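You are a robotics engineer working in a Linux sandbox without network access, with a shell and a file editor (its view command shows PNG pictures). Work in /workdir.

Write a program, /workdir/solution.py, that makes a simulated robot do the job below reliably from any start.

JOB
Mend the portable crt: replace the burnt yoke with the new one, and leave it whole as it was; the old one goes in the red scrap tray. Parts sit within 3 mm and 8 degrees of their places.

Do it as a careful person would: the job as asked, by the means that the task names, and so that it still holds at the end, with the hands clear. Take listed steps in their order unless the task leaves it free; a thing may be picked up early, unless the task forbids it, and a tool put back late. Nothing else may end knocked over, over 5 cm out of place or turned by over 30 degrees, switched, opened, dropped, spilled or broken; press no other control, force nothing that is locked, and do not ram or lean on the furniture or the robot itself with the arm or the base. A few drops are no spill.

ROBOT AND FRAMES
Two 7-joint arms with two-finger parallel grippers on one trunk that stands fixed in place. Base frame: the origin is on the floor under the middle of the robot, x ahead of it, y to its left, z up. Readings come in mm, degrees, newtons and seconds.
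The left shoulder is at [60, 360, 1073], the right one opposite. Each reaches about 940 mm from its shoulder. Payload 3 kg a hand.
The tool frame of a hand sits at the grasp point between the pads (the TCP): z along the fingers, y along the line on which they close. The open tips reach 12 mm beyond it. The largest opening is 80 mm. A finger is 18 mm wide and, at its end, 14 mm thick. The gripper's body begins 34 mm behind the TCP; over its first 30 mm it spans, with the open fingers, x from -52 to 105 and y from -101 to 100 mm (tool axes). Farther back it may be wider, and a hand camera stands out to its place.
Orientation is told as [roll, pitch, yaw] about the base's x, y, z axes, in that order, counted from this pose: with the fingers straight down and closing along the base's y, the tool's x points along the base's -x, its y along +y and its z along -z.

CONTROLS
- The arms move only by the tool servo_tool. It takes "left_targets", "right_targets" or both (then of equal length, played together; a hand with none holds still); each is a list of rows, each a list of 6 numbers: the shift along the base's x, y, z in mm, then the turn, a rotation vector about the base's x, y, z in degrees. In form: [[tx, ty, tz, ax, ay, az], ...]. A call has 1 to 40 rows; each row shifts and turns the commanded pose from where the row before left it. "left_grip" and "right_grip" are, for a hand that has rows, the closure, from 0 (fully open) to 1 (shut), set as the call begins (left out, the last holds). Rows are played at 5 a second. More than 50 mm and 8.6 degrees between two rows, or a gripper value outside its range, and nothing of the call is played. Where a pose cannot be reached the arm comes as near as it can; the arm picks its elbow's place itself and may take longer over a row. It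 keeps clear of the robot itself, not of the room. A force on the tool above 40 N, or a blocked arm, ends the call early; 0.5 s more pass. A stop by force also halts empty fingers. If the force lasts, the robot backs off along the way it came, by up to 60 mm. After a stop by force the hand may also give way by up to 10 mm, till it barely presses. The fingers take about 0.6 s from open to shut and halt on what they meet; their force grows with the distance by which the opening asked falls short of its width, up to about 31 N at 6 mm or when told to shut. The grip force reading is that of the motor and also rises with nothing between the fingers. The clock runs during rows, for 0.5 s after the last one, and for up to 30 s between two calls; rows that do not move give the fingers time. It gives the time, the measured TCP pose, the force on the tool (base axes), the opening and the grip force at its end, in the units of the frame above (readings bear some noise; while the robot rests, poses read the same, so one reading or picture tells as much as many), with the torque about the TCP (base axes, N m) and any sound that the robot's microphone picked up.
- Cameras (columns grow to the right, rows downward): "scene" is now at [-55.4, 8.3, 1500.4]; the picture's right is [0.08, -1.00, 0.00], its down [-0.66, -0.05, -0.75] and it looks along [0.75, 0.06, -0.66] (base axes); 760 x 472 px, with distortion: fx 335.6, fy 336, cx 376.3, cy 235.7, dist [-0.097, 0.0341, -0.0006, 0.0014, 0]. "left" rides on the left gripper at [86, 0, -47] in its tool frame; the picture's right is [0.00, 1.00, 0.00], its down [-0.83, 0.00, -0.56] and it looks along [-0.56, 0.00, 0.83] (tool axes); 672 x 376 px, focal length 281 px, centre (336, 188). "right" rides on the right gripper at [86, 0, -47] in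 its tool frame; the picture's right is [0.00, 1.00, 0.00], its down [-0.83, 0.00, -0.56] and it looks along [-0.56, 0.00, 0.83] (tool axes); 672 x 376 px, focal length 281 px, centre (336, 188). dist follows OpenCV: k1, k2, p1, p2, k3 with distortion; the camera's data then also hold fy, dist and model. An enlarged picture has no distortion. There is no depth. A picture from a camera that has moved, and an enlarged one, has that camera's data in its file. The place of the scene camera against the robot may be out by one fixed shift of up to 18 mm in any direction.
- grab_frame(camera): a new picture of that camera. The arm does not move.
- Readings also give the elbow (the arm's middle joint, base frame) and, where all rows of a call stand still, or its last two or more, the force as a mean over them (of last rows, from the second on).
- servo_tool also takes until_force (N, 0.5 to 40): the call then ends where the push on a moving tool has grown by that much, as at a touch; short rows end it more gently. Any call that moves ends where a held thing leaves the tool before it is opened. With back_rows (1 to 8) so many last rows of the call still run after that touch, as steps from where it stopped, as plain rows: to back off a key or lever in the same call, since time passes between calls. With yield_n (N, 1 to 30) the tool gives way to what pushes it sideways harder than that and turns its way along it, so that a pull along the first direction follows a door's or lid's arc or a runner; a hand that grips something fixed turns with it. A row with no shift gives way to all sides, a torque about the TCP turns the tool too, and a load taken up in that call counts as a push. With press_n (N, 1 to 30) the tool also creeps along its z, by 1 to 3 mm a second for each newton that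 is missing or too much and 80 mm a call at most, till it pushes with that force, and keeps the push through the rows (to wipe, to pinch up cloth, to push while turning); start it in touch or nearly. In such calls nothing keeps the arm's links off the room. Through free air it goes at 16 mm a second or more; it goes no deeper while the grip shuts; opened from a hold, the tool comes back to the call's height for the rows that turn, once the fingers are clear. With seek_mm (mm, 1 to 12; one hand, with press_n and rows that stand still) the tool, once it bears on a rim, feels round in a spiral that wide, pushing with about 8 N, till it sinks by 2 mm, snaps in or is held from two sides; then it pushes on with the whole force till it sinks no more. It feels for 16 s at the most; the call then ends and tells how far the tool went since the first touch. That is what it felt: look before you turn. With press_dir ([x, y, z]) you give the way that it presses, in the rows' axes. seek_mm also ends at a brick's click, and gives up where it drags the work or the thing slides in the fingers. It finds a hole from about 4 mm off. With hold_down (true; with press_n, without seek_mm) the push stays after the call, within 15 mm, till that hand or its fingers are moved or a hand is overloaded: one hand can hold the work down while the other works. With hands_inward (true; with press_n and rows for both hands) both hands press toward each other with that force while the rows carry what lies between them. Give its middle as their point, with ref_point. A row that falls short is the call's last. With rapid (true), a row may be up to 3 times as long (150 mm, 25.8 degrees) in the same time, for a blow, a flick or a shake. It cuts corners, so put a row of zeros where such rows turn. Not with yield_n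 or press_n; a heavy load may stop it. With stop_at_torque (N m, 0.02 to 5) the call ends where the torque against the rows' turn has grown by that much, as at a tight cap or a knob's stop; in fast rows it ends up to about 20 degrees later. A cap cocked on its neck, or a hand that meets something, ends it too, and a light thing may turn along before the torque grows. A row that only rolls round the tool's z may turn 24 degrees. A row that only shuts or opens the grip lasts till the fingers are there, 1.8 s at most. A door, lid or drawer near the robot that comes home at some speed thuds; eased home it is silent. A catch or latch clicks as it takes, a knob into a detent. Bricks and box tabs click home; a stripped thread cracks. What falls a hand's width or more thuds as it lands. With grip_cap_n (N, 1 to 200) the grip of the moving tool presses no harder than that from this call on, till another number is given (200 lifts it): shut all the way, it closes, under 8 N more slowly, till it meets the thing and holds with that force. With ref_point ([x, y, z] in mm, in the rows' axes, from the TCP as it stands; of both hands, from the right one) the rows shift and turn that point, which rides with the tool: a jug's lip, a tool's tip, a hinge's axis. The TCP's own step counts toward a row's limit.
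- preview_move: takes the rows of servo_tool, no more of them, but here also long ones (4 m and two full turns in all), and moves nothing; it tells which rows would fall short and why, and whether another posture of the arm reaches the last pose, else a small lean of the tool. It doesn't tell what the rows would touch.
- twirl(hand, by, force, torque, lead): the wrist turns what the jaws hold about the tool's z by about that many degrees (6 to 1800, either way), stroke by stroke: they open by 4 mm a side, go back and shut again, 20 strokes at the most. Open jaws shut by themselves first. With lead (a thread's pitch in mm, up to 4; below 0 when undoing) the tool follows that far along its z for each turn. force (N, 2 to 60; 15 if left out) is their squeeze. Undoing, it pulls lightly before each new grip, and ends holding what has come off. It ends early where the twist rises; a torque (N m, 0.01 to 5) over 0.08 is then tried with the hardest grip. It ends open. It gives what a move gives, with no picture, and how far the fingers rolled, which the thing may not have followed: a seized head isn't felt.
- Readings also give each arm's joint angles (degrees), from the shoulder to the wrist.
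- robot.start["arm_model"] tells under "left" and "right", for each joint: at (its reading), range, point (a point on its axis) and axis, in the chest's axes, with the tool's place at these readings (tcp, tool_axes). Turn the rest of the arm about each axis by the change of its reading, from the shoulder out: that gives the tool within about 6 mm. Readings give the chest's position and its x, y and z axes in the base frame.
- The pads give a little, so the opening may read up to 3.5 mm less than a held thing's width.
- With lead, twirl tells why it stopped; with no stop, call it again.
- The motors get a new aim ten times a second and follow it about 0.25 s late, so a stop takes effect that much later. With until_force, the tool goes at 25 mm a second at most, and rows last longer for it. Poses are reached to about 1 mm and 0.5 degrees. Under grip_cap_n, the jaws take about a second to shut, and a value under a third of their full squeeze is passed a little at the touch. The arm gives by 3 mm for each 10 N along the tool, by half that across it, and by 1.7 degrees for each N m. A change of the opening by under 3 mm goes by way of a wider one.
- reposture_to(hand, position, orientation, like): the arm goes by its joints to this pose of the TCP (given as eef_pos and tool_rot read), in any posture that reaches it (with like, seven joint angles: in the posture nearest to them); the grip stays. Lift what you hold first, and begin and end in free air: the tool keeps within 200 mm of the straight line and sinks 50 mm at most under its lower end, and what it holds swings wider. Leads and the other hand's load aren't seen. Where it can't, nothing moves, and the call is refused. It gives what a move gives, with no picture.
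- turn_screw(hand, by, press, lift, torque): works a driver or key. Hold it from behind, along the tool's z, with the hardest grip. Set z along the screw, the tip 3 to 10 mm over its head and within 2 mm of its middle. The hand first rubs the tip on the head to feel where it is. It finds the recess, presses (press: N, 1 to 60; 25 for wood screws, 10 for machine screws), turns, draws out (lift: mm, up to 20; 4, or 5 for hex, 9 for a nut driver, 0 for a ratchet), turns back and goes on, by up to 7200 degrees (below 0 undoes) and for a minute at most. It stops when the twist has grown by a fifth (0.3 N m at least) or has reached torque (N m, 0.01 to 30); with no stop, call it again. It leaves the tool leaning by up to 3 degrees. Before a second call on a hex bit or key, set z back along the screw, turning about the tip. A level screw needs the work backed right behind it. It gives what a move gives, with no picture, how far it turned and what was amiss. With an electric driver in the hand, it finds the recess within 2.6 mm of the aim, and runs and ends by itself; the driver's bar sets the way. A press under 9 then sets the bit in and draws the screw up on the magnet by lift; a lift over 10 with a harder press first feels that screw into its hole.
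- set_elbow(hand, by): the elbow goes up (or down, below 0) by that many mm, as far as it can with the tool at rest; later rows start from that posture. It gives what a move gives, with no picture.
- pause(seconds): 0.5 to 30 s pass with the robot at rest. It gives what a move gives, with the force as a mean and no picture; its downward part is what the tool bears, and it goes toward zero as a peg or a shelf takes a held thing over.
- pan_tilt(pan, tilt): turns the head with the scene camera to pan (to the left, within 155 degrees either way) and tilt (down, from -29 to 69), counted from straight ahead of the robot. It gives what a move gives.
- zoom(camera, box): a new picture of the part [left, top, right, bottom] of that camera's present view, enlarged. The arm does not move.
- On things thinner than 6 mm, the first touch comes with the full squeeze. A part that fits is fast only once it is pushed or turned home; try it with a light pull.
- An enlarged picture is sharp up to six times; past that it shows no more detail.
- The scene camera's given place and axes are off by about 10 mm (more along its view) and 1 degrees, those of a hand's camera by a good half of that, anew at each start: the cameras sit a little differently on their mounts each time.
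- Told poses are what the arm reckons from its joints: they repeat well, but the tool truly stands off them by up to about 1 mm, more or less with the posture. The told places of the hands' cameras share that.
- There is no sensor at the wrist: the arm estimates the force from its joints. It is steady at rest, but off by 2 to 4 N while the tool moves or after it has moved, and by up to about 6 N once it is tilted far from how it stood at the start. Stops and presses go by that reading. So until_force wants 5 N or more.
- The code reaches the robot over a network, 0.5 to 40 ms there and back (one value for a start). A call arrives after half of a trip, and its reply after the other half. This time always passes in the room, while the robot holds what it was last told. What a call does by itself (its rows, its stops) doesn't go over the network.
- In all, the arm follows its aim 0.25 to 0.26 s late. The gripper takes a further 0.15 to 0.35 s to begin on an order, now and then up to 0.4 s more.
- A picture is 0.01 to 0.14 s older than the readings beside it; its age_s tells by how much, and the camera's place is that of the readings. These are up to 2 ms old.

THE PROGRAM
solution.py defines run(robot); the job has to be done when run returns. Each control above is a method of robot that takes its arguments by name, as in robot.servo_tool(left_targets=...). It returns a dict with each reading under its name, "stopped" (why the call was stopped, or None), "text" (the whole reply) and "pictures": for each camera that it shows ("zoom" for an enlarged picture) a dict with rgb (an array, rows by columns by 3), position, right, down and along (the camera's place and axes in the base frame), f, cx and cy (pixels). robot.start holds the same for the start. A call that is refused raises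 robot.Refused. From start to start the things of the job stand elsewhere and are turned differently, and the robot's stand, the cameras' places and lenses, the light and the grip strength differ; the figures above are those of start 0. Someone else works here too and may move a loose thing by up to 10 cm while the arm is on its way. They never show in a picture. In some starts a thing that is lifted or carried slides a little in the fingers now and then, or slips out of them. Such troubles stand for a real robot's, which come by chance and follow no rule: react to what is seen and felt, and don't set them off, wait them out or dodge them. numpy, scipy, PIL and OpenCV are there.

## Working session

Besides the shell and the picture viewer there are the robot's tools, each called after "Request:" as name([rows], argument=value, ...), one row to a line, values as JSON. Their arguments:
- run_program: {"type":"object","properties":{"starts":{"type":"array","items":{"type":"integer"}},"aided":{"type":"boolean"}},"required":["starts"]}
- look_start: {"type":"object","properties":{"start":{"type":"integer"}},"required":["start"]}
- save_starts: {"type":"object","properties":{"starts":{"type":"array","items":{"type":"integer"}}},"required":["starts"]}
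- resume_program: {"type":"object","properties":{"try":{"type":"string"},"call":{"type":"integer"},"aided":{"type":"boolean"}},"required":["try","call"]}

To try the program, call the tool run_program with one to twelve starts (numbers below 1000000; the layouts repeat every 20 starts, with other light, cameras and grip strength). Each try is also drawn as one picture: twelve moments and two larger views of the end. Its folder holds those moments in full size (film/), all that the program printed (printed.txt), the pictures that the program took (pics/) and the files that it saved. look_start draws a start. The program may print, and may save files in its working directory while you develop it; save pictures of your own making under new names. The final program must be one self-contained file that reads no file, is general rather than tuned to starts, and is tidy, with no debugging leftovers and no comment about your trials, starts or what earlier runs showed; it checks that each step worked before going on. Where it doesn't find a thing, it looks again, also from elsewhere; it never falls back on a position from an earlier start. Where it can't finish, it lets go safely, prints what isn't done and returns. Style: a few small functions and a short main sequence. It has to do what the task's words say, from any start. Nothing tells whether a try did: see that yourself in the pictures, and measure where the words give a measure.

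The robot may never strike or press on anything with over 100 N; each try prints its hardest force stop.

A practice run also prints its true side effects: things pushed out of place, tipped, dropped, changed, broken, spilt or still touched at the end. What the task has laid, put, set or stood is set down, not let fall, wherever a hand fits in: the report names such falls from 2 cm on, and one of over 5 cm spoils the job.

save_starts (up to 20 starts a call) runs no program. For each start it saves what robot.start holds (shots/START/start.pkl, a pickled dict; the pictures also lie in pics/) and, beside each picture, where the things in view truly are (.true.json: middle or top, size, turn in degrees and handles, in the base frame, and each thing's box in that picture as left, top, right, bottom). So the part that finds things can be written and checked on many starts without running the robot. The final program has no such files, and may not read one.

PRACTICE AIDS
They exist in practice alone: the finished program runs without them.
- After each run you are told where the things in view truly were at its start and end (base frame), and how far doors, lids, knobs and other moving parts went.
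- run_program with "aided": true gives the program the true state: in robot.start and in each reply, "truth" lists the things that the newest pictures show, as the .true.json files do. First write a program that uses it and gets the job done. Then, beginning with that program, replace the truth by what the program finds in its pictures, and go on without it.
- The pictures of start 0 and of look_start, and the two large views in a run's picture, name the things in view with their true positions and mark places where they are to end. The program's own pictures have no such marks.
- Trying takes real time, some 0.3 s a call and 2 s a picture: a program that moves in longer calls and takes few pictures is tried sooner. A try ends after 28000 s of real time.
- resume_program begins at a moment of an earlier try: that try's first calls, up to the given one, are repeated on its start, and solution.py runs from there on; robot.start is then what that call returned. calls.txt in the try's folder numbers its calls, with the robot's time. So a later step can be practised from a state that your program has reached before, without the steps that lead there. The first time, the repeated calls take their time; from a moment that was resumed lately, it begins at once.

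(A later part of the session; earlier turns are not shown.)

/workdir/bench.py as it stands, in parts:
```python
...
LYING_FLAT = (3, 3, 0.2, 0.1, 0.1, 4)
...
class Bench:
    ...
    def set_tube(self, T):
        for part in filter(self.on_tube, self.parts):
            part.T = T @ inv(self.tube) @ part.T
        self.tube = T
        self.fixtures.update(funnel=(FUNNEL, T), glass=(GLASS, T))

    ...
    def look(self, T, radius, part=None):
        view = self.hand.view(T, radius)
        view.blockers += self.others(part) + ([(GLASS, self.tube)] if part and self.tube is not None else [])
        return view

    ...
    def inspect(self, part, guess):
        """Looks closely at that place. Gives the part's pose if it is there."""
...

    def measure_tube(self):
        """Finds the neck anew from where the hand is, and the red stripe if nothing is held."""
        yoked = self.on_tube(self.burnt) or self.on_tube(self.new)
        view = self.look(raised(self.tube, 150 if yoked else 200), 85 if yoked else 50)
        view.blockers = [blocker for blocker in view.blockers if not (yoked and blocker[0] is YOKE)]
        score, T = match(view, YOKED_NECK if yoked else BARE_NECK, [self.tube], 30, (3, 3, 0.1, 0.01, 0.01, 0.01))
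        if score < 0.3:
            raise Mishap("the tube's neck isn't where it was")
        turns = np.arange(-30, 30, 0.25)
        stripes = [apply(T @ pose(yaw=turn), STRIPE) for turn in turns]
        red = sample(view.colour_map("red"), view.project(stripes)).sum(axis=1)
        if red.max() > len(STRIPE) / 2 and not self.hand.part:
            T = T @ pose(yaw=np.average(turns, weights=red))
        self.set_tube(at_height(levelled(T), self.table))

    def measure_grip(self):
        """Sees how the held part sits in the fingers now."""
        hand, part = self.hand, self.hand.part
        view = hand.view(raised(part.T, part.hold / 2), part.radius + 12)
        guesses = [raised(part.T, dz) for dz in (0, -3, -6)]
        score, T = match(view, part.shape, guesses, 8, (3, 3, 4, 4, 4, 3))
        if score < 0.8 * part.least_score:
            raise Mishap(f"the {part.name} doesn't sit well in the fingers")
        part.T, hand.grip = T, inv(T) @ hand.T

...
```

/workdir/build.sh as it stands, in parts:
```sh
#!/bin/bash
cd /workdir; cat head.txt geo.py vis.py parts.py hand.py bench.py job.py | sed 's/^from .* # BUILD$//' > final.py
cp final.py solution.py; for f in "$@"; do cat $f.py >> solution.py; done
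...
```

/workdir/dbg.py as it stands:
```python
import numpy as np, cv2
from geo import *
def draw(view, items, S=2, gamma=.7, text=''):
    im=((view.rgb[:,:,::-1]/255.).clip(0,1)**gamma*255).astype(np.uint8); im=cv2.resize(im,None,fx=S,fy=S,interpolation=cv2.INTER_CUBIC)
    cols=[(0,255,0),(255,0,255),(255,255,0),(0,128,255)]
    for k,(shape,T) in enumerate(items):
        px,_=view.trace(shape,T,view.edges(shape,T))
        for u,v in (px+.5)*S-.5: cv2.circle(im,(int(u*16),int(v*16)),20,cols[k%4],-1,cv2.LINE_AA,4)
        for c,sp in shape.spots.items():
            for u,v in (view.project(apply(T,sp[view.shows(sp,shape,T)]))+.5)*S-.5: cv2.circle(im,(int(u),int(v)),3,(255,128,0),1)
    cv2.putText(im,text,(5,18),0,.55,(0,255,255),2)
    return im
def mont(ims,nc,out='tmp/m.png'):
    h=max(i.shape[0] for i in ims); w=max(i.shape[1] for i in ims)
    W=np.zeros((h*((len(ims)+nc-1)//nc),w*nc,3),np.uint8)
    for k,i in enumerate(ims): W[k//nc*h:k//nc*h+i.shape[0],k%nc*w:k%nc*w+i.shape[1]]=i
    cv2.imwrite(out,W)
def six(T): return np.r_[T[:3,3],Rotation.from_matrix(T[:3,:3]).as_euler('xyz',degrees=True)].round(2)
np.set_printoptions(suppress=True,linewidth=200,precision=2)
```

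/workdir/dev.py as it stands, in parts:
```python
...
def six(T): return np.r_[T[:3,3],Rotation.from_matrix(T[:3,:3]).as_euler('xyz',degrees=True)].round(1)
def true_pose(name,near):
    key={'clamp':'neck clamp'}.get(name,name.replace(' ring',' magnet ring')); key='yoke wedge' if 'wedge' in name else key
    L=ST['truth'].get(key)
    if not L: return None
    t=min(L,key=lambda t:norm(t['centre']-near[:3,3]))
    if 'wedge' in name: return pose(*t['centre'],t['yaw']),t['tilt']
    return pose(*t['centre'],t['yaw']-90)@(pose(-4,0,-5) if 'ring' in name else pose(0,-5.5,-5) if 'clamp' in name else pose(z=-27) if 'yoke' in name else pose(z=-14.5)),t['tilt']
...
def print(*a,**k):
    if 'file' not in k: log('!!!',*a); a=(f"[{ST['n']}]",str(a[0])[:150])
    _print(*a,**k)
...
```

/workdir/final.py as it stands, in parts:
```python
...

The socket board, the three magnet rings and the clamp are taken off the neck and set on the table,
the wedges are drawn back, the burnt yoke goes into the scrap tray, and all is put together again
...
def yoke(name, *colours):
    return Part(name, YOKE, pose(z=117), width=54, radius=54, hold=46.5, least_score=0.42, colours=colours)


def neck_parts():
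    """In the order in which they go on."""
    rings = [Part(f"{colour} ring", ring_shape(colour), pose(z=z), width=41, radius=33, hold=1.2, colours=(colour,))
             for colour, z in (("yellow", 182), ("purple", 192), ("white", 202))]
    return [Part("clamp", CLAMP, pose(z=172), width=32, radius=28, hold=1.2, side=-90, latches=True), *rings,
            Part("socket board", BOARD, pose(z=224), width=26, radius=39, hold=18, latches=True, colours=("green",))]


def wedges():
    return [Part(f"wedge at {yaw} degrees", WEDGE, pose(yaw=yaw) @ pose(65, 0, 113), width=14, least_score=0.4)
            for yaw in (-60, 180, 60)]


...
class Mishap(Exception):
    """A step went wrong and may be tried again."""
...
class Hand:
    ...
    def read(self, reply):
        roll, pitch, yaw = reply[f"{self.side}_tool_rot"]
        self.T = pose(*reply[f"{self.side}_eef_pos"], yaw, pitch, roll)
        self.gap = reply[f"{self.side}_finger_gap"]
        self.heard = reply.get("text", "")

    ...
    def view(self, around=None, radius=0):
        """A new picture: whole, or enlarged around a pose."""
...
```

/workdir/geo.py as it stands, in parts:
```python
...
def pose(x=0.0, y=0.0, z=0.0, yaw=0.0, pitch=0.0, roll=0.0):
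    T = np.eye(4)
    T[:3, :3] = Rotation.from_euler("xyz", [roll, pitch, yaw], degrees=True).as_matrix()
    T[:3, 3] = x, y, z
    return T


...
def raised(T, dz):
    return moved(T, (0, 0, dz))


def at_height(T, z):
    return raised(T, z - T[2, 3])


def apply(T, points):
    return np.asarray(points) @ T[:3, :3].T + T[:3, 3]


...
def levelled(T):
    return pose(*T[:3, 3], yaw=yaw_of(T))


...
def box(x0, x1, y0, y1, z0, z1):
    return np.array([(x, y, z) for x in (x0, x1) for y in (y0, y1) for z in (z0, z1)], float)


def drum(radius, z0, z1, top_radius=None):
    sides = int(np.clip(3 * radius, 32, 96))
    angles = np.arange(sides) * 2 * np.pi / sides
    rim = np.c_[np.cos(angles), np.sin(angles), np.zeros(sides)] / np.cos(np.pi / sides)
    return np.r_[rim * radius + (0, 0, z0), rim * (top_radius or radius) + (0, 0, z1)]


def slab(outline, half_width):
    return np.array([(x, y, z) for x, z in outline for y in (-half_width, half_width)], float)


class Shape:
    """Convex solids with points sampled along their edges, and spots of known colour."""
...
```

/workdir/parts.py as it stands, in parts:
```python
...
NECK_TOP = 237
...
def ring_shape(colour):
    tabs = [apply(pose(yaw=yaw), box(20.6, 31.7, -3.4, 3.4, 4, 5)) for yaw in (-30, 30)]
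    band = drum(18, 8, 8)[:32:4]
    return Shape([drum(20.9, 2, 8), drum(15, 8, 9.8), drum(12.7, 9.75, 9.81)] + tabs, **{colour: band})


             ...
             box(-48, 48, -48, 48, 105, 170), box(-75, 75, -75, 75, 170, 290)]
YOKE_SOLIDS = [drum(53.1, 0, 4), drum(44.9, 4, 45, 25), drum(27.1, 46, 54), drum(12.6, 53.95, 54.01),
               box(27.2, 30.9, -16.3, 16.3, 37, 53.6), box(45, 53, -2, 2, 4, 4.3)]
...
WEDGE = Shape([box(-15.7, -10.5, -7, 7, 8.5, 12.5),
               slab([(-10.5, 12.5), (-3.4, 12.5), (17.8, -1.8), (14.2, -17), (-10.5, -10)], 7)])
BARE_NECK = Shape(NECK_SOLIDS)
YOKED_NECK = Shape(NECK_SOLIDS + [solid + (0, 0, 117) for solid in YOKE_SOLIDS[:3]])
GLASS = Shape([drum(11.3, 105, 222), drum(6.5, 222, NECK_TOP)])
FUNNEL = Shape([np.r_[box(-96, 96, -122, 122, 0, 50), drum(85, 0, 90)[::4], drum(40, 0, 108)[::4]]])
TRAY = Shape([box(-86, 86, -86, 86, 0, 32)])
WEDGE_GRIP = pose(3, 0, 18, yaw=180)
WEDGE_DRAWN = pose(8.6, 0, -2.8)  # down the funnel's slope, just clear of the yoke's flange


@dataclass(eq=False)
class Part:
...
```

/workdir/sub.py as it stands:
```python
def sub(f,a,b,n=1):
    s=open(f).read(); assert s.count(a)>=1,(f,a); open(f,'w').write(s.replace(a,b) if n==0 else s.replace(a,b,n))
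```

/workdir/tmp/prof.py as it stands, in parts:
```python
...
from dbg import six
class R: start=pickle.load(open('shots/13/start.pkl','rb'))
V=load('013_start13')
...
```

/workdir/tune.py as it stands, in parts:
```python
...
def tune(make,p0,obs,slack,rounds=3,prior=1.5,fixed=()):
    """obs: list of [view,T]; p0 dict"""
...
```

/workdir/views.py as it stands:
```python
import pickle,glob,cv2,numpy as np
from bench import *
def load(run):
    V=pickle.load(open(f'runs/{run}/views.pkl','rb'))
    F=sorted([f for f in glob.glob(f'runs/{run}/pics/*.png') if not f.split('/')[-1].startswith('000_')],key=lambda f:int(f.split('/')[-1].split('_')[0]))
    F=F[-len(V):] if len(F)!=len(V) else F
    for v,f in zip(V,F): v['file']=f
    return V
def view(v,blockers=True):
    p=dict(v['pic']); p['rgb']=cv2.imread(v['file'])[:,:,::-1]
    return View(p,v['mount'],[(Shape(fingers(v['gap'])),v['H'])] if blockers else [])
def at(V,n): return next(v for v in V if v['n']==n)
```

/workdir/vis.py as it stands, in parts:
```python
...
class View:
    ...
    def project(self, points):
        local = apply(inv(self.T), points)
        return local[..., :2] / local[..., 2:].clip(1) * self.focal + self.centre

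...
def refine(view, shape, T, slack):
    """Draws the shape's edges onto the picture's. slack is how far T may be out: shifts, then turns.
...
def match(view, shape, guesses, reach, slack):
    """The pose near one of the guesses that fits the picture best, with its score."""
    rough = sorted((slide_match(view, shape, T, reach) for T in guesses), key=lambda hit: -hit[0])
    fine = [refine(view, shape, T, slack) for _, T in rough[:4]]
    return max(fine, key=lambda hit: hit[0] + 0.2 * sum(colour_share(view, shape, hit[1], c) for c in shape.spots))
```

View /workdir/tmp/m.png

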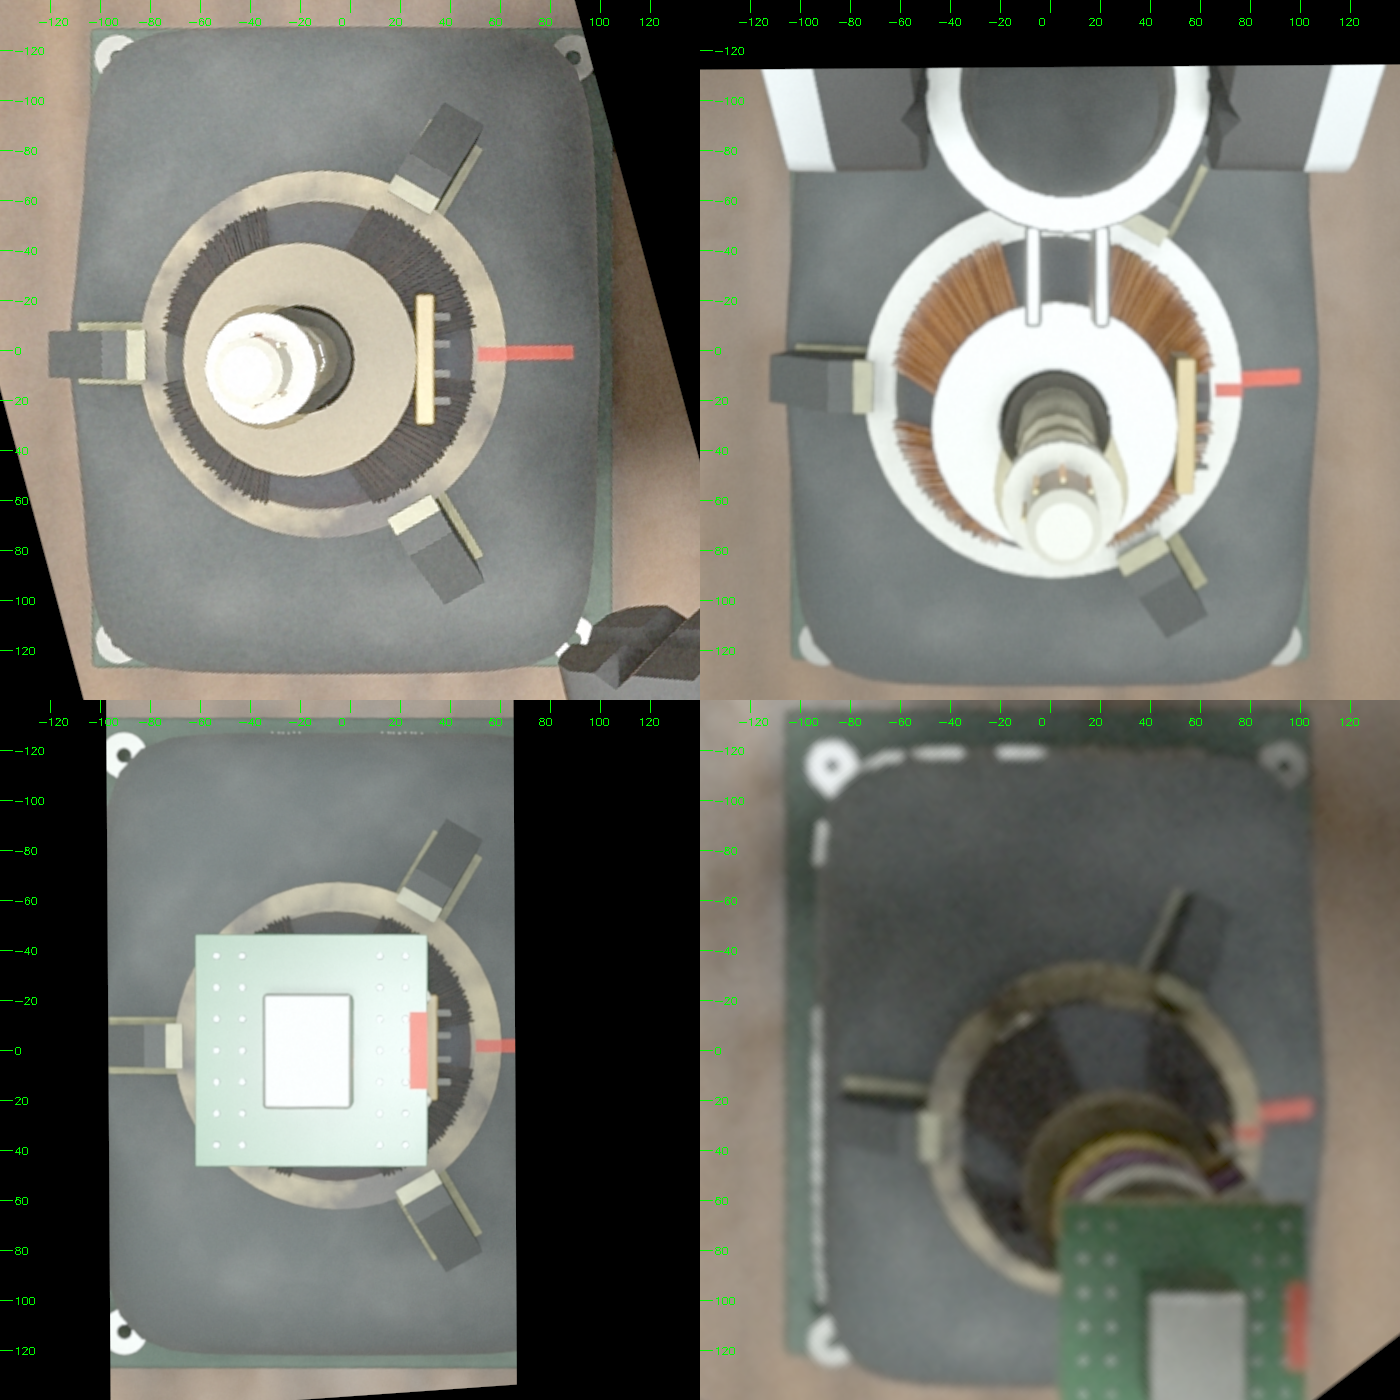

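View /workdir/runs/014_start13/film.png

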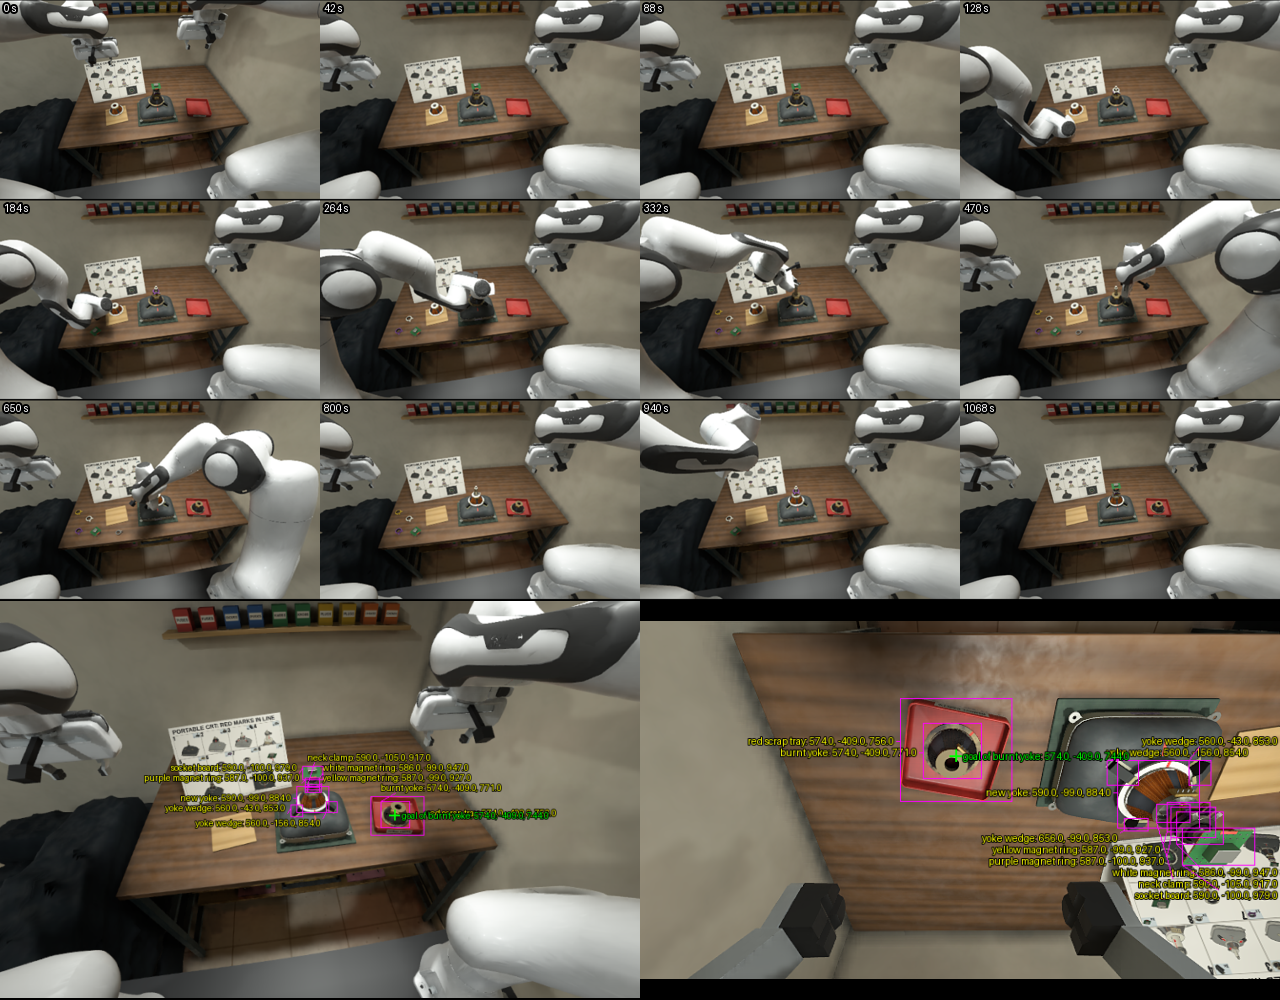

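```bash
cd /workdir && cat > tmp/f7.py <<'E'
import sys; sys.path.insert(0,'.'); sys.path.insert(0,'tmp')
from tune import *; from views import *
def section(a,b,z,n):
    t=np.arange(48)*2*np.pi/48; r=(abs(np.cos(t)/a)**n+abs(np.sin(t)/b)**n)**(-1/n)
    return np.c_[r*np.cos(t),r*np.sin(t),np.full(48,z)]
def funnel(a0,b0,n0,a1,b1,n1,a2,b2,n2,a3,b3,n3,**k):
    return np.r_[section(a0,b0,20,n0),section(a1,b1,60,n1),section(a2,b2,80,n2),section(a3,b3,94,n3),section(30,30,111,2)]
def tube(lx,ly,lz,lr,s0,z0,s1,z1,sw,B,bz,Tr,tz,Tt,**k):
    L=[d+(x*lx,y*ly,0) for x in(-1,1) for y in(-1,1) for d in (drum(lr,lz-1,lz),)]
    return Shape([funnel(**k),slab([(s0,z0),(s1,z1),(s1,z1-.2)],sw),drum(B,bz-.3,bz),drum(Tr,bz,tz-2),drum(Tr,tz-2,tz,Tt)]+L)
p=dict(a0=95,b0=121,n0=7,a1=94,b1=117,n1=6,a2=88,b2=103,n2=4,a3=76,b3=82,n3=2.5,lx=91,ly=115,lz=27,lr=10,s0=55,z0=104,s1=78,z1=94,sw=2.2,B=9.6,bz=222,Tr=6,tz=234,Tt=4.7)
if __name__=='__main__':
  obs=[]
  for run,C in(('014_start13',(590,-100)),('014_start0',(740,-100))):
    V=load(run); T=pose(*C,740,180); last=None
    for v in V:
        if v['tag'][-1] in('measure_tube','true_camera','find_socket_board','survey') and v['n']>5:
            key=(v['tag'][-1],v['side'],tuple((v['H'][:3,3]/8).round()))
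            if any(o[0].key==key for o in obs): continue
            w=view(v); w.key=key; P={q.name:q for q in [yoke('new yoke'),yoke('burnt yoke')]+neck_parts()+wedges()}
            w.blockers+=[(P[k].shape,X if X is not None else T@P[k].seat) for k,X in v['parts'].items()]+[(Shape([drum(11.3,105,215)]),T)]
            obs.append([w,T])
  print(len(obs))
  S=tube(**p); sl=(1,1,.4,.6,.6,.6)
  for it in range(3):
    p=tune(tube,p,obs,(.6,.6,.3,.1,.1,.1),4,prior=3)
  S=tube(**p); print(np.array([six(inv(o[1])@o[2]) for o in obs]))
  mont([draw(o[0],[(S,o[2])],1,gamma=.55) for o in obs[::max(1,len(obs)//9)][:9]],3)
  pickle.dump(p,open('tmp/tube.pkl','wb'))
E
time python3 tmp/f7.py
```

```text
31
{'a0': 92.64, 'b0': 119.45, 'n0': 7.34, 'a1': 92.63, 'b1': 116.86, 'n1': 6.54, 'a2': 89.3, 'b2': 103.63, 'n2': 2.29, 'a3': 75.8, 'b3': 82.0, 'n3': 2.53, 'lx': 88.79, 'ly': 113.64, 'lz': 33.71, 'lr': 9.23, 's0': 55.37, 'z0': 103.01, 's1': 78.05, 'z1': 95.24, 'sw': 2.29, 'B': 9.64, 'bz': 223.48, 'Tr': 6.25, 'tz': 233.33, 'Tt': 4.92} 
 q [0.45 0.34 0.73 0.35 0.39 0.63 0.53 0.7  0.54 0.57 0.51 0.54 0.5  0.58 0.58 0.61 0.6  0.59 0.59 0.61 0.62 0.58 0.27 0.67 0.36 0.63 0.63 0.57 0.48 0.53 0.52]
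{'a0': 91.69, 'b0': 119.06, 'n0': 7.57, 'a1': 92.3, 'b1': 116.83, 'n1': 6.7, 'a2': 89.48, 'b2': 104.05, 'n2': 2.25, 'a3': 75.79, 'b3': 82.0, 'n3': 2.53, 'lx': 88.71, 'ly': 113.59, 'lz': 34.05, 'lr': 9.12, 's0': 55.49, 'z0': 102.52, 's1': 77.99, 'z1': 95.57, 'sw': 2.3, 'B': 9.66, 'bz': 223.23, 'Tr': 6.3, 'tz': 232.78, 'Tt': 5.06} 
 q [0.49 0.37 0.77 0.31 0.4  0.66 0.67 0.78 0.61 0.63 0.64 0.62 0.59 0.64 0.63 0.7  0.65 0.64 0.69 0.66 0.68 0.73 0.35 0.72 0.42 0.73 0.66 0.7  0.47 0.59 0.64]
{'a0': 91.09, 'b0': 119.01, 'n0': 7.77, 'a1': 92.28, 'b1': 116.82, 'n1': 6.71, 'a2': 89.48, 'b2': 104.48, 'n2': 2.25, 'a3': 75.64, 'b3': 81.98, 'n3': 2.56, 'lx': 88.72, 'ly': 113.59, 'lz': 34.05, 'lr': 9.11, 's0': 55.52, 'z0': 102.34, 's1': 77.97, 'z1': 95.63, 'sw': 2.3, 'B': 9.66, 'bz': 223.16, 'Tr': 6.3, 'tz': 232.72, 'Tt': 5.07} 
 q [0.47 0.36 0.77 0.29 0.4  0.65 0.66 0.79 0.6  0.61 0.63 0.61 0.58 0.63 0.61 0.67 0.64 0.63 0.67 0.64 0.67 0.71 0.33 0.7  0.4  0.71 0.65 0.67 0.47 0.59 0.62]
[[ 1.41 -1.35 -0.22 -0.02 -0.03  0.06]
 [ 0.2  -3.2  -0.08  0.08 -0.01 -0.  ]
 [ 0.35 -2.21 -0.75 -0.18  0.06  0.05]
 [-3.43 -1.78 -0.34 -0.03 -0.03  0.06]
 [ 2.35 -1.64 -0.1  -0.15  0.08  0.02]
 [ 1.03  1.54  0.31 -0.09  0.02 -0.05]
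 [-0.98 -0.68 -0.97 -0.11  0.   -0.08]
 [-1.06 -0.97 -0.02 -0.01 -0.   -0.01]
 [ 0.51 -1.19 -0.59 -0.15 -0.19 -0.01]
 [ 0.14 -0.99 -0.19 -0.09  0.05 -0.01]
 [-1.24 -1.01 -0.89 -0.1  -0.04 -0.07]
 [-0.02 -0.91 -0.49 -0.18 -0.04 -0.06]
 [-0.08 -1.29 -0.6  -0.15 -0.01 -0.06]
 [-0.02 -0.98 -0.31 -0.06 -0.14  0.  ]
 [ 0.25 -0.92 -0.51 -0.08  0.08  0.01]
 [ 0.22 -1.02 -0.39 -0.11 -0.05  0.  ]
 [ 0.03 -0.93 -0.51 -0.11 -0.12  0.01]
 [ 0.29 -0.98 -0.68 -0.07  0.02  0.03]
 [ 0.28 -0.9  -0.5  -0.05 -0.06  0.07]
 [ 0.11 -1.06 -0.69 -0.1   0.04  0.02]
 [-0.3  -0.78 -0.77 -0.13 -0.1   0.01]
 [ 0.43 -1.49 -0.84 -0.09 -0.04  0.07]
 [ 0.73  1.21 -0.05 -0.04  0.03 -0.06]
 [ 0.29 -2.55 -1.28 -0.19  0.01  0.02]
 [-2.17 -0.69 -0.23  0.03 -0.02 -0.09]
 [-1.5   0.02 -0.93  0.03  0.07 -0.05]
 [ 0.9   2.31  0.27 -0.08  0.03 -0.03]
 [ 0.21  0.28 -0.79  0.13 -0.04  0.02]
 [ 1.24  2.48 -0.28 -0.08  0.01 -0.09]
 [ 0.16 -0.57 -0.74 -0.09 -0.2   0.02]
 [ 0.21 -0.31 -0.58 -0.07 -0.14 -0.01]]
real	1m37.619s
user	2m27.192s
sys	0m5.404s
```

View /workdir/tmp/m.png

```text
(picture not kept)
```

```bash
cd /workdir
python3 - <<'E'
from sub import sub
sub('geo.py','''def slab(outline''','''def rounded(half_x, half_y, z, power):
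    """The outline of a superellipse."""
    cos, sin = np.cos(np.arange(48) * np.pi / 24), np.sin(np.arange(48) * np.pi / 24)
    radius = (abs(cos / half_x) ** power + abs(sin / half_y) ** power) ** (-1 / power)
    return np.c_[radius * cos, radius * sin, np.full(48, z)]


def slab(outline''')
s=open('parts.py').read()
a=s.index('YOKE_SOLIDS ='); b=s.index('CLAMP =')
s=s[:a]+'''YOKE = Shape([drum(53.1, 0, 4), drum(44.9, 4, 45, 25), drum(27.1, 46, 54), drum(12.6, 53.95, 54.01),
              box(27.2, 30.9, -16.3, 16.3, 37, 53.6), box(45, 53, -2, 2, 4, 4.3)],
             red=[(x, 0, 4.3) for x in (47, 49, 51)], white=drum(20, 54, 54)[:60:10])
'''+s[b:]
a=s.index('BARE_NECK ='); b=s.index('TRAY =')
s=s[:a]+'''GLASS = Shape([drum(11.3, 105, 222), drum(6.5, 222, NECK_TOP)])
FUNNEL = Shape([np.r_[rounded(91, 119, 20, 7.8), rounded(92.3, 116.8, 60, 6.7), rounded(89.5, 104.5, 80, 2.25),
                      rounded(85, 93, 88, 2.1), rounded(78, 80, 94.5, 2), rounded(30, 30, 110.5, 2)]])
TUBE = Shape(FUNNEL.solids + [drum(9.1, 33, 34) + (x, y, 0) for x in (-88.7, 88.7) for y in (-113.6, 113.6)]
             + [slab([(55.5, 102.4), (78, 95.6), (78, 95.4)], 2.3), drum(9.7, 222.9, 223.2),
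                drum(6.3, 223.2, 230.7), drum(6.3, 230.7, 232.7, 5.1)],
             red=np.linspace((62, 0, 101), (76, 0, 96.6), 4))
'''+s[b:]
open('parts.py','w').write(s)
sub('parts.py','''    band = drum(18, 8, 8)[:32:4]
    return Shape([drum(20.9, 2, 8), drum(15, 8, 9.8), drum(12.7, 9.75, 9.81)] + tabs, **{colour: band})''','''    spots = [*drum(18, 8, 8)[:32:8], *(apply(pose(yaw=yaw), (x, y, 5)) for yaw in (-30, 30)
                                       for x, y in ((25, 0), (29, -1.5), (29, 1.5)))]
    return Shape([drum(20.9, 2, 8), drum(15, 8, 9.8), drum(12.7, 9.75, 9.81)] + tabs, **{colour: spots})''')
s=open('bench.py').read()
a=s.index('    def measure_tube'); b=s.index('    def measure_grip')
s=s[:a]+'''    def measure_tube(self):
        """Finds the tube anew from where the hand is. It may lean a little, by the camera's error."""
        view = self.look(raised(self.tube, 60), 135)
        guess = at_height(levelled(self.tube), self.table)
        _, T = match(view, TUBE, [guess @ pose(yaw=yaw) for yaw in range(-12, 13, 3)], 60, LYING_FLAT)
        score, T = match(view, TUBE, [T], 6, (3, 3, 0.2, 0.3, 0.3, 3))
        if score < 0.35:
            raise Mishap("the tube isn't where it was")
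        self.set_tube(T)

    def measure_wedge(self, wedge):
        view, home, T = self.look(wedge.T, 50, wedge), self.home(wedge), wedge.T
        for _ in range(2):
            drawn = (inv(home) @ T)[0, 3]
            guess = at_height(T, home[2, 3] + drawn * WEDGE_DRAWN[2, 3] / WEDGE_DRAWN[0, 3])
            score, T = match(view, WEDGE, [guess @ pose(yaw=yaw) for yaw in range(-16, 17, 8)], 12, LYING_FLAT)
        if score < wedge.least_score:
            raise Mishap(f"the {wedge.name} isn't to be seen")
        wedge.T = T

'''+s[b:]
open('bench.py','w').write(s)
E
cat > replay.py <<'E'
# offline re-run of the looks of a run: python3 replay.py RUN [tag...]
import sys,time
from views import *
from dbg import *
class R: start=pickle.load(open('shots/13/start.pkl','rb'))
B=Bench(R)
def setup(v):
    b=B; b.hand=getattr(b,v['side']); b.hand.T=v['H']; b.hand.gap=v['gap']; b.hand.part=None
    for p in b.parts: p.T=None
    b.tube=v['tube']
    if b.tube is not None: b.table=v.get('table',b.tube[2,3]); b.set_tube(b.tube)
    for p in b.parts:
        p.T=v['parts'][p.name]
        if p.T is not None and v['gap']<60 and norm(p.T[:2,3]-v['H'][:2,3])<8 and v['H'][2,3]-p.T[2,3]<70: b.hand.part=p; b.hand.grip=inv(p.T)@v['H']
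    def vw(*a): b.last=view(v); return b.last
    b.hand.view=vw; b.travel=lambda *a:None
    return b
def true_pose(v,name,near):
    key={'clamp':'neck clamp'}.get(name,name.replace(' ring',' magnet ring')); key='yoke wedge' if 'wedge' in name else key
    L=[t for t in v['truth'] or [] if t['name']==key]
    if not L: return None
    t=min(L,key=lambda t:norm(t['centre']-near[:3,3]))
    if 'wedge' in name: return pose(*t['centre'],t['yaw'])
    return pose(*t['centre'],t['yaw']-90)@(pose(-4,0,-5) if 'ring' in name else pose(0,5.5,-5) if 'clamp' in name else pose(z=-27) if 'yoke' in name else pose(z=-14.5))
def looked_at(b,v):
    w=view(v); c=np.array(w.rgb.shape[1::-1])/2
    P=[p for p in b.parts if p.T is not None and (('wedge' in p.name)==('wedge' in v['tag'][-1]))]
    if 'wedge' in v['tag'][-1]: return min(P,key=lambda p:norm(w.project(p.T[:3,3])-c))
    return min(P,key=lambda p:norm(p.T[:3,3]+(0,0,p.hold+70)-v['H'][:3,3]))
if __name__=='__main__':
  ims=[]
  for run in sys.argv[1].split(','):
    for v in load(run):
        tag=v['tag'][-1]
        if v['tube'] is None: continue
        b=setup(v); t=time.time()
        try:
          if tag=='measure_tube' and ('tube' in sys.argv or 'wedge' in sys.argv and 'wedge' in v['tag'][0]):
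            b.measure_tube(); tube=b.tube
            if 'tube' in sys.argv: print(v['n'],v['tag'][0],v['side'],'%.2f'%refine(b.last,TUBE,tube,[.01]*6)[0],six(tube@pose(z=222)),(tube@pose(z=113))[:2,3],'%.1fs'%(time.time()-t))
          elif 'wedge' in tag and 'wedge' in sys.argv:
            p=looked_at(b,v); b.tube=tube; b.measure_wedge(p); print(v['n'],p.name,'%.2f'%refine(b.last,WEDGE,p.T,[.01]*6)[0],six(inv(b.home(p))@p.T),p.T[:3,3],true_pose(v,p.name,p.T)[:3,3] if v['truth'] else ''); ims.append(draw(b.last,[(WEDGE,p.T)],1)[60:-60,200:-200])
          elif tag=='inspect' and 'inspect' in sys.argv:
            p=looked_at(b,v); T=b.inspect(p,p.T); G=true_pose(v,p.name,p.T)
            print(v['n'],p.name,None if T is None else ('%.2f'%refine(b.last,p.shape,T,[.01]*6)[0],six(T) if G is None else six(inv(G)@T)),'%.1fs'%(time.time()-t))
        except Mishap as m: print(v['n'],m)
  if ims: mont(ims[:24],6)
E
python3 replay.py 014_start13,014_start0 tube wedge | sed -E 's/ +/ /g' | head -100
```

```text
166 shift_wedge right 0.75 [590.71 -99.74 961.19 -0.11 0.13 179.96] [590.95 -99.53] 1.0s
167 wedge at -60 degrees 0.80 [ 0.99 -0.05 -0.28 0.12 0.02 0.11] [558.04 -42.33 851.95] [558. -44. 853.]
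181 shift_wedge right 0.74 [590.87 -99.64 961.42 -0.11 0.13 179.98] [591.11 -99.43] 1.0s
182 wedge at -60 degrees 0.76 [ 8.68 -1.37 -2.8 0.12 -0.04 -0.92] [555.49 -34.92 849.66] [555. -36. 851.]
184 shift_wedge right 0.75 [590.75 -99.61 961.07 -0.11 0.15 179.99] [591.03 -99.4 ] 0.9s
185 wedge at 180 degrees 0.89 [ 1.18 -0.03 -0.29 -0.11 0.11 -0.05] [657.22 -99.44 851.94] [ 655. -100. 853.]
199 shift_wedge right 0.74 [590.81 -99.65 961.32 -0.12 0.12 179.98] [591.03 -99.41] 1.0s
200 wedge at 180 degrees 0.74 [ 8.86 1.51 -2.83 -0.11 0.07 -0.39] [664.9 -97.92 849.64] [663. -98. 851.]
202 shift_wedge right 0.73 [590.64 -99.74 961.27 -0.11 0.14 179.98] [590.9 -99.52] 1.4s
203 wedge at 60 degrees 0.88 [ 1.12 -0.01 -0.31 -0.03 -0.18 -0.06] [ 557.81 -156.76 851.77] [ 558. -156. 853.]
218 shift_wedge right 0.74 [590.7 -99.67 961.06 -0.11 0.13 179.97] [590.95 -99.45] 1.1s
219 wedge at 60 degrees 0.82 [10.09 2.62 -3.2 0.02 -0.19 0.88] [ 555.65 -165.77 848.65] [ 555. -165. 850.]
232 shift_wedge right 0.73 [590.86 -99.36 961.22 -0.14 0.14 179.96] [591.13 -99.09] 1.1s
233 wedge at 60 degrees 0.81 [ 9.41 1.39 -2.98 -0.15 -0.18 0.15] [ 555.08 -164.2 848.99] [ 555. -164. 850.]
283 mount left 0.64 [ 590.07 -99.41 961.88 -0.18 -0.2 -179.91] [589.69 -99.06] 0.9s
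294 is_seated left 0.68 [ 590.16 -99.37 962.14 -0.1 -0.14 -179.97] [589.89 -99.17] 1.1s
299 shift_wedge right 0.75 [590.78 -99.6 961.25 -0.1 0.14 179.97] [591.04 -99.4 ] 1.1s
300 wedge at -60 degrees 0.76 [ 8.71 -1.43 -2.81 0.08 -0.01 -0.75] [555.46 -34.83 849.48] [555. -36. 851.]
313 shift_wedge right 0.73 [590.97 -99.4 961.27 -0.1 0.12 179.96] [591.2 -99.2] 1.2s
314 wedge at -60 degrees 0.81 [ 0.3 -1.89 -0.07 0.17 -0. -0.65] [560.23 -41.68 852.24] [560. -43. 853.]
316 shift_wedge right 0.73 [590.97 -99.45 961.25 -0.12 0.13 179.97] [591.23 -99.23] 1.2s
317 wedge at 180 degrees 0.77 [ 8.84 1.59 -2.84 -0.11 0.1 -0.42] [665.08 -97.67 849.59] [663. -98. 851.]
330 shift_wedge right 0.73 [591.03 -99.67 961.18 -0.13 0.14 179.97] [591.29 -99.42] 0.9s
331 wedge at 180 degrees 0.88 [ 1.18 1.43 -0.31 -0.01 0.28 0.15] [657.47 -98.03 852.04] [655. -99. 853.]
333 shift_wedge right 0.74 [590.82 -99.53 961.1 -0.11 0.11 179.95] [591.04 -99.32] 0.9s
334 wedge at 60 degrees 0.81 [ 9.38 1.25 -2.97 0.02 -0.15 0.1 ] [ 554.89 -164.32 848.93] [ 555. -164. 850.]
347 shift_wedge right 0.73 [590.86 -99.33 961.4 -0.12 0.13 179.94] [591.1 -99.1] 0.9s
348 wedge at 60 degrees 0.88 [-0.21 1.39 0.07 0.08 -0.18 0.55] [ 559.84 -155.87 852.27] [ 560. -156. 854.]
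371 mount left 0.65 [590.04 -99.73 961.57 -0.16 0.05 179.98] [590.14 -99.43] 0.8s
380 is_seated left 0.62 [ 590.1 -99.28 961.44 -0.15 -0. -179.96] [590.1 -98.99] 0.9s
400 mount left 0.66 [ 590.52 -99.3 961.86 -0.08 -0.15 -179.95] [590.23 -99.15] 1.0s
409 is_seated left 0.73 [ 590.1 -99.43 961.73 -0.1 -0.13 -179.99] [589.85 -99.24] 1.0s
418 is_seated left 0.75 [590.09 -99.39 961.9 -0.1 -0.13 179.97] [589.85 -99.2 ] 1.1s
438 mount left 0.67 [ 590.4 -99.56 961.68 -0.14 -0.14 -179.98] [590.13 -99.3 ] 1.1s
447 is_seated left 0.76 [ 589.98 -99.46 961.59 -0.13 -0.12 -180. ] [589.76 -99.22] 1.6s
456 is_seated left 0.74 [590.07 -99.47 961.74 -0.11 -0.15 179.98] [589.79 -99.26] 1.7s
478 mount left 0.69 [ 590.32 -99.53 961.63 -0.12 -0.15 -179.97] [590.04 -99.31] 1.7s
487 is_seated left 0.78 [ 590.22 -99.39 961.64 -0.12 -0.12 -179.99] [589.99 -99.15] 1.8s
507 mount left 0.70 [ 590.67 -99.7 961.54 -0.12 -0.15 -179.97] [590.38 -99.47] 1.7s
516 is_seated left 0.76 [ 589.5 -99.14 961.4 -0.17 0.04 -179.97] [589.58 -98.81] 1.8s
171 shift_wedge right 0.73 [ 740.05 -99.78 961.36 0.13 -0.1 -179.98] [ 739.85 -100.02] 1.3s
172 wedge at -60 degrees 0.79 [ 1.19 -0.11 -0.35 -0.14 -0.06 0.27] [706.83 -42.65 851.94] [707. -44. 853.]
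187 shift_wedge right 0.73 [ 739.99 -99.53 961.19 0.12 -0.12 -179.98] [739.76 -99.76] 1.3s
188 wedge at -60 degrees 0.73 [ 8.45 0.3 -2.74 -0.13 -0.09 -0.05] [702.74 -36.32 849.4 ] [704. -37. 851.]
190 shift_wedge right 0.73 [ 739.95 -99.38 961.23 0.12 -0.12 -179.97] [739.72 -99.62] 0.8s
191 wedge at 180 degrees 0.85 [ 1.24 0.03 -0.34 0.12 -0.12 -0.12] [805.96 -99.55 851.75] [ 805. -100. 853.]
204 shift_wedge right 0.71 [ 740.1 -99.5 961.24 0.1 -0.12 -179.98] [739.88 -99.7 ] 0.8s
205 wedge at 180 degrees 0.74 [ 8.63 0.97 -2.77 0.1 -0.14 0.17] [813.5 -98.7 849.32] [812. -99. 851.]
207 shift_wedge right 0.73 [740.16 -99.49 961.2 0.11 -0.11 180. ] [739.96 -99.7 ] 0.8s
208 wedge at 60 degrees 0.82 [ 1.09 -0.04 -0.3 0.06 0.13 -0.21] [ 706.88 -156.92 852.06] [ 708. -156. 853.]
221 shift_wedge right 0.71 [ 740.15 -99.38 961.26 0.11 -0.1 -179.98] [739.95 -99.58] 0.8s
222 wedge at 60 degrees 0.81 [ 9.09 0.87 -2.93 0.06 0.1 0.41] [ 703.68 -164.2 849.52] [ 704. -164. 851.]
274 mount left 0.64 [ 740.44 -99.82 961.62 -0.12 -0.15 -179.96] [740.15 -99.6 ] 0.7s
284 is_seated left 0.67 [ 740.22 -99.99 961.48 -0.08 -0.06 -179.99] [740.11 -99.84] 0.8s
289 shift_wedge right 0.71 [ 740.08 -99.63 961.25 0.1 -0.11 -179.97] [739.88 -99.82] 0.8s
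290 wedge at -60 degrees 0.67 [ 8.54 0.28 -2.75 -0.1 -0.07 -0.18] [702.82 -36.3 849.46] [704. -37. 851.]
305 shift_wedge right 0.72 [ 740.15 -99.56 961.35 0.12 -0.12 -179.97] [739.92 -99.78] 1.0s
306 wedge at -60 degrees 0.69 [ 0.48 2.12 -0.12 -0.23 -0.06 -0.23] [705.31 -44.16 852.19] [706. -45. 853.]
319 shift_wedge right 0.71 [ 740.21 -99.54 961.23 0.1 -0.11 -179.98] [740. -99.74] 0.9s
320 wedge at -60 degrees 0.73 [ 0.01 -0.95 0.02 -0.14 -0.02 -0.3 ] [708.29 -42.97 852.21] [709. -44. 854.]
322 shift_wedge right 0.72 [ 740.39 -99.58 961.24 0.12 -0.12 -179.97] [740.17 -99.81] 0.9s
323 wedge at 180 degrees 0.72 [ 8.53 1.03 -2.73 0.13 -0.11 0.07] [813.69 -98.75 849.36] [813. -99. 851.]
332 shift_wedge right 0.71 [ 740.2 -99.7 961.16 0.11 -0.13 -179.98] [739.95 -99.91] 0.9s
333 wedge at 180 degrees 0.73 [ 8.63 1.05 -2.71 0.11 -0.1 0.07] [813.57 -98.84 849.28] [813. -99. 851.]
342 shift_wedge right 0.71 [ 740.08 -99.7 961.36 0.1 -0.09 -179.99] [739.92 -99.89] 0.9s
343 wedge at 180 degrees 0.73 [ 8.55 1.07 -2.69 0.1 -0.03 0.11] [813.46 -98.82 849.56] [813. -99. 851.]
352 shift_wedge right 0.70 [ 740.27 -99.47 961.35 0.12 -0.12 -180. ] [740.03 -99.69] 0.9s
353 wedge at 180 degrees 0.72 [ 8.55 0.99 -2.68 0.09 -0.03 0.04] [813.57 -98.69 849.51] [813. -99. 851.]
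362 shift_wedge right 0.72 [ 740.25 -99.5 961.29 0.11 -0.11 -179.97] [740.05 -99.7 ] 0.9s
363 wedge at 180 degrees 0.71 [ 8.5 1.07 -2.67 0.08 0. 0.12] [813.55 -98.6 849.48] [813. -99. 851.]
372 shift_wedge right 0.71 [ 740.25 -99.48 961.26 0.1 -0.1 -179.98] [740.06 -99.66] 1.0s
373 wedge at 180 degrees 0.72 [ 8.5 1.02 -2.67 0.08 0.05 0.04] [813.55 -98.61 849.45] [813. -99. 851.]
382 shift_wedge right 0.71 [ 740.14 -99.55 961.11 0.14 -0.09 -179.97] [739.98 -99.81] 0.9s
383 wedge at 180 degrees 0.74 [ 8.54 0.95 -2.68 0.14 0.09 0.01] [813.51 -98.83 849.32] [813. -99. 851.]
```

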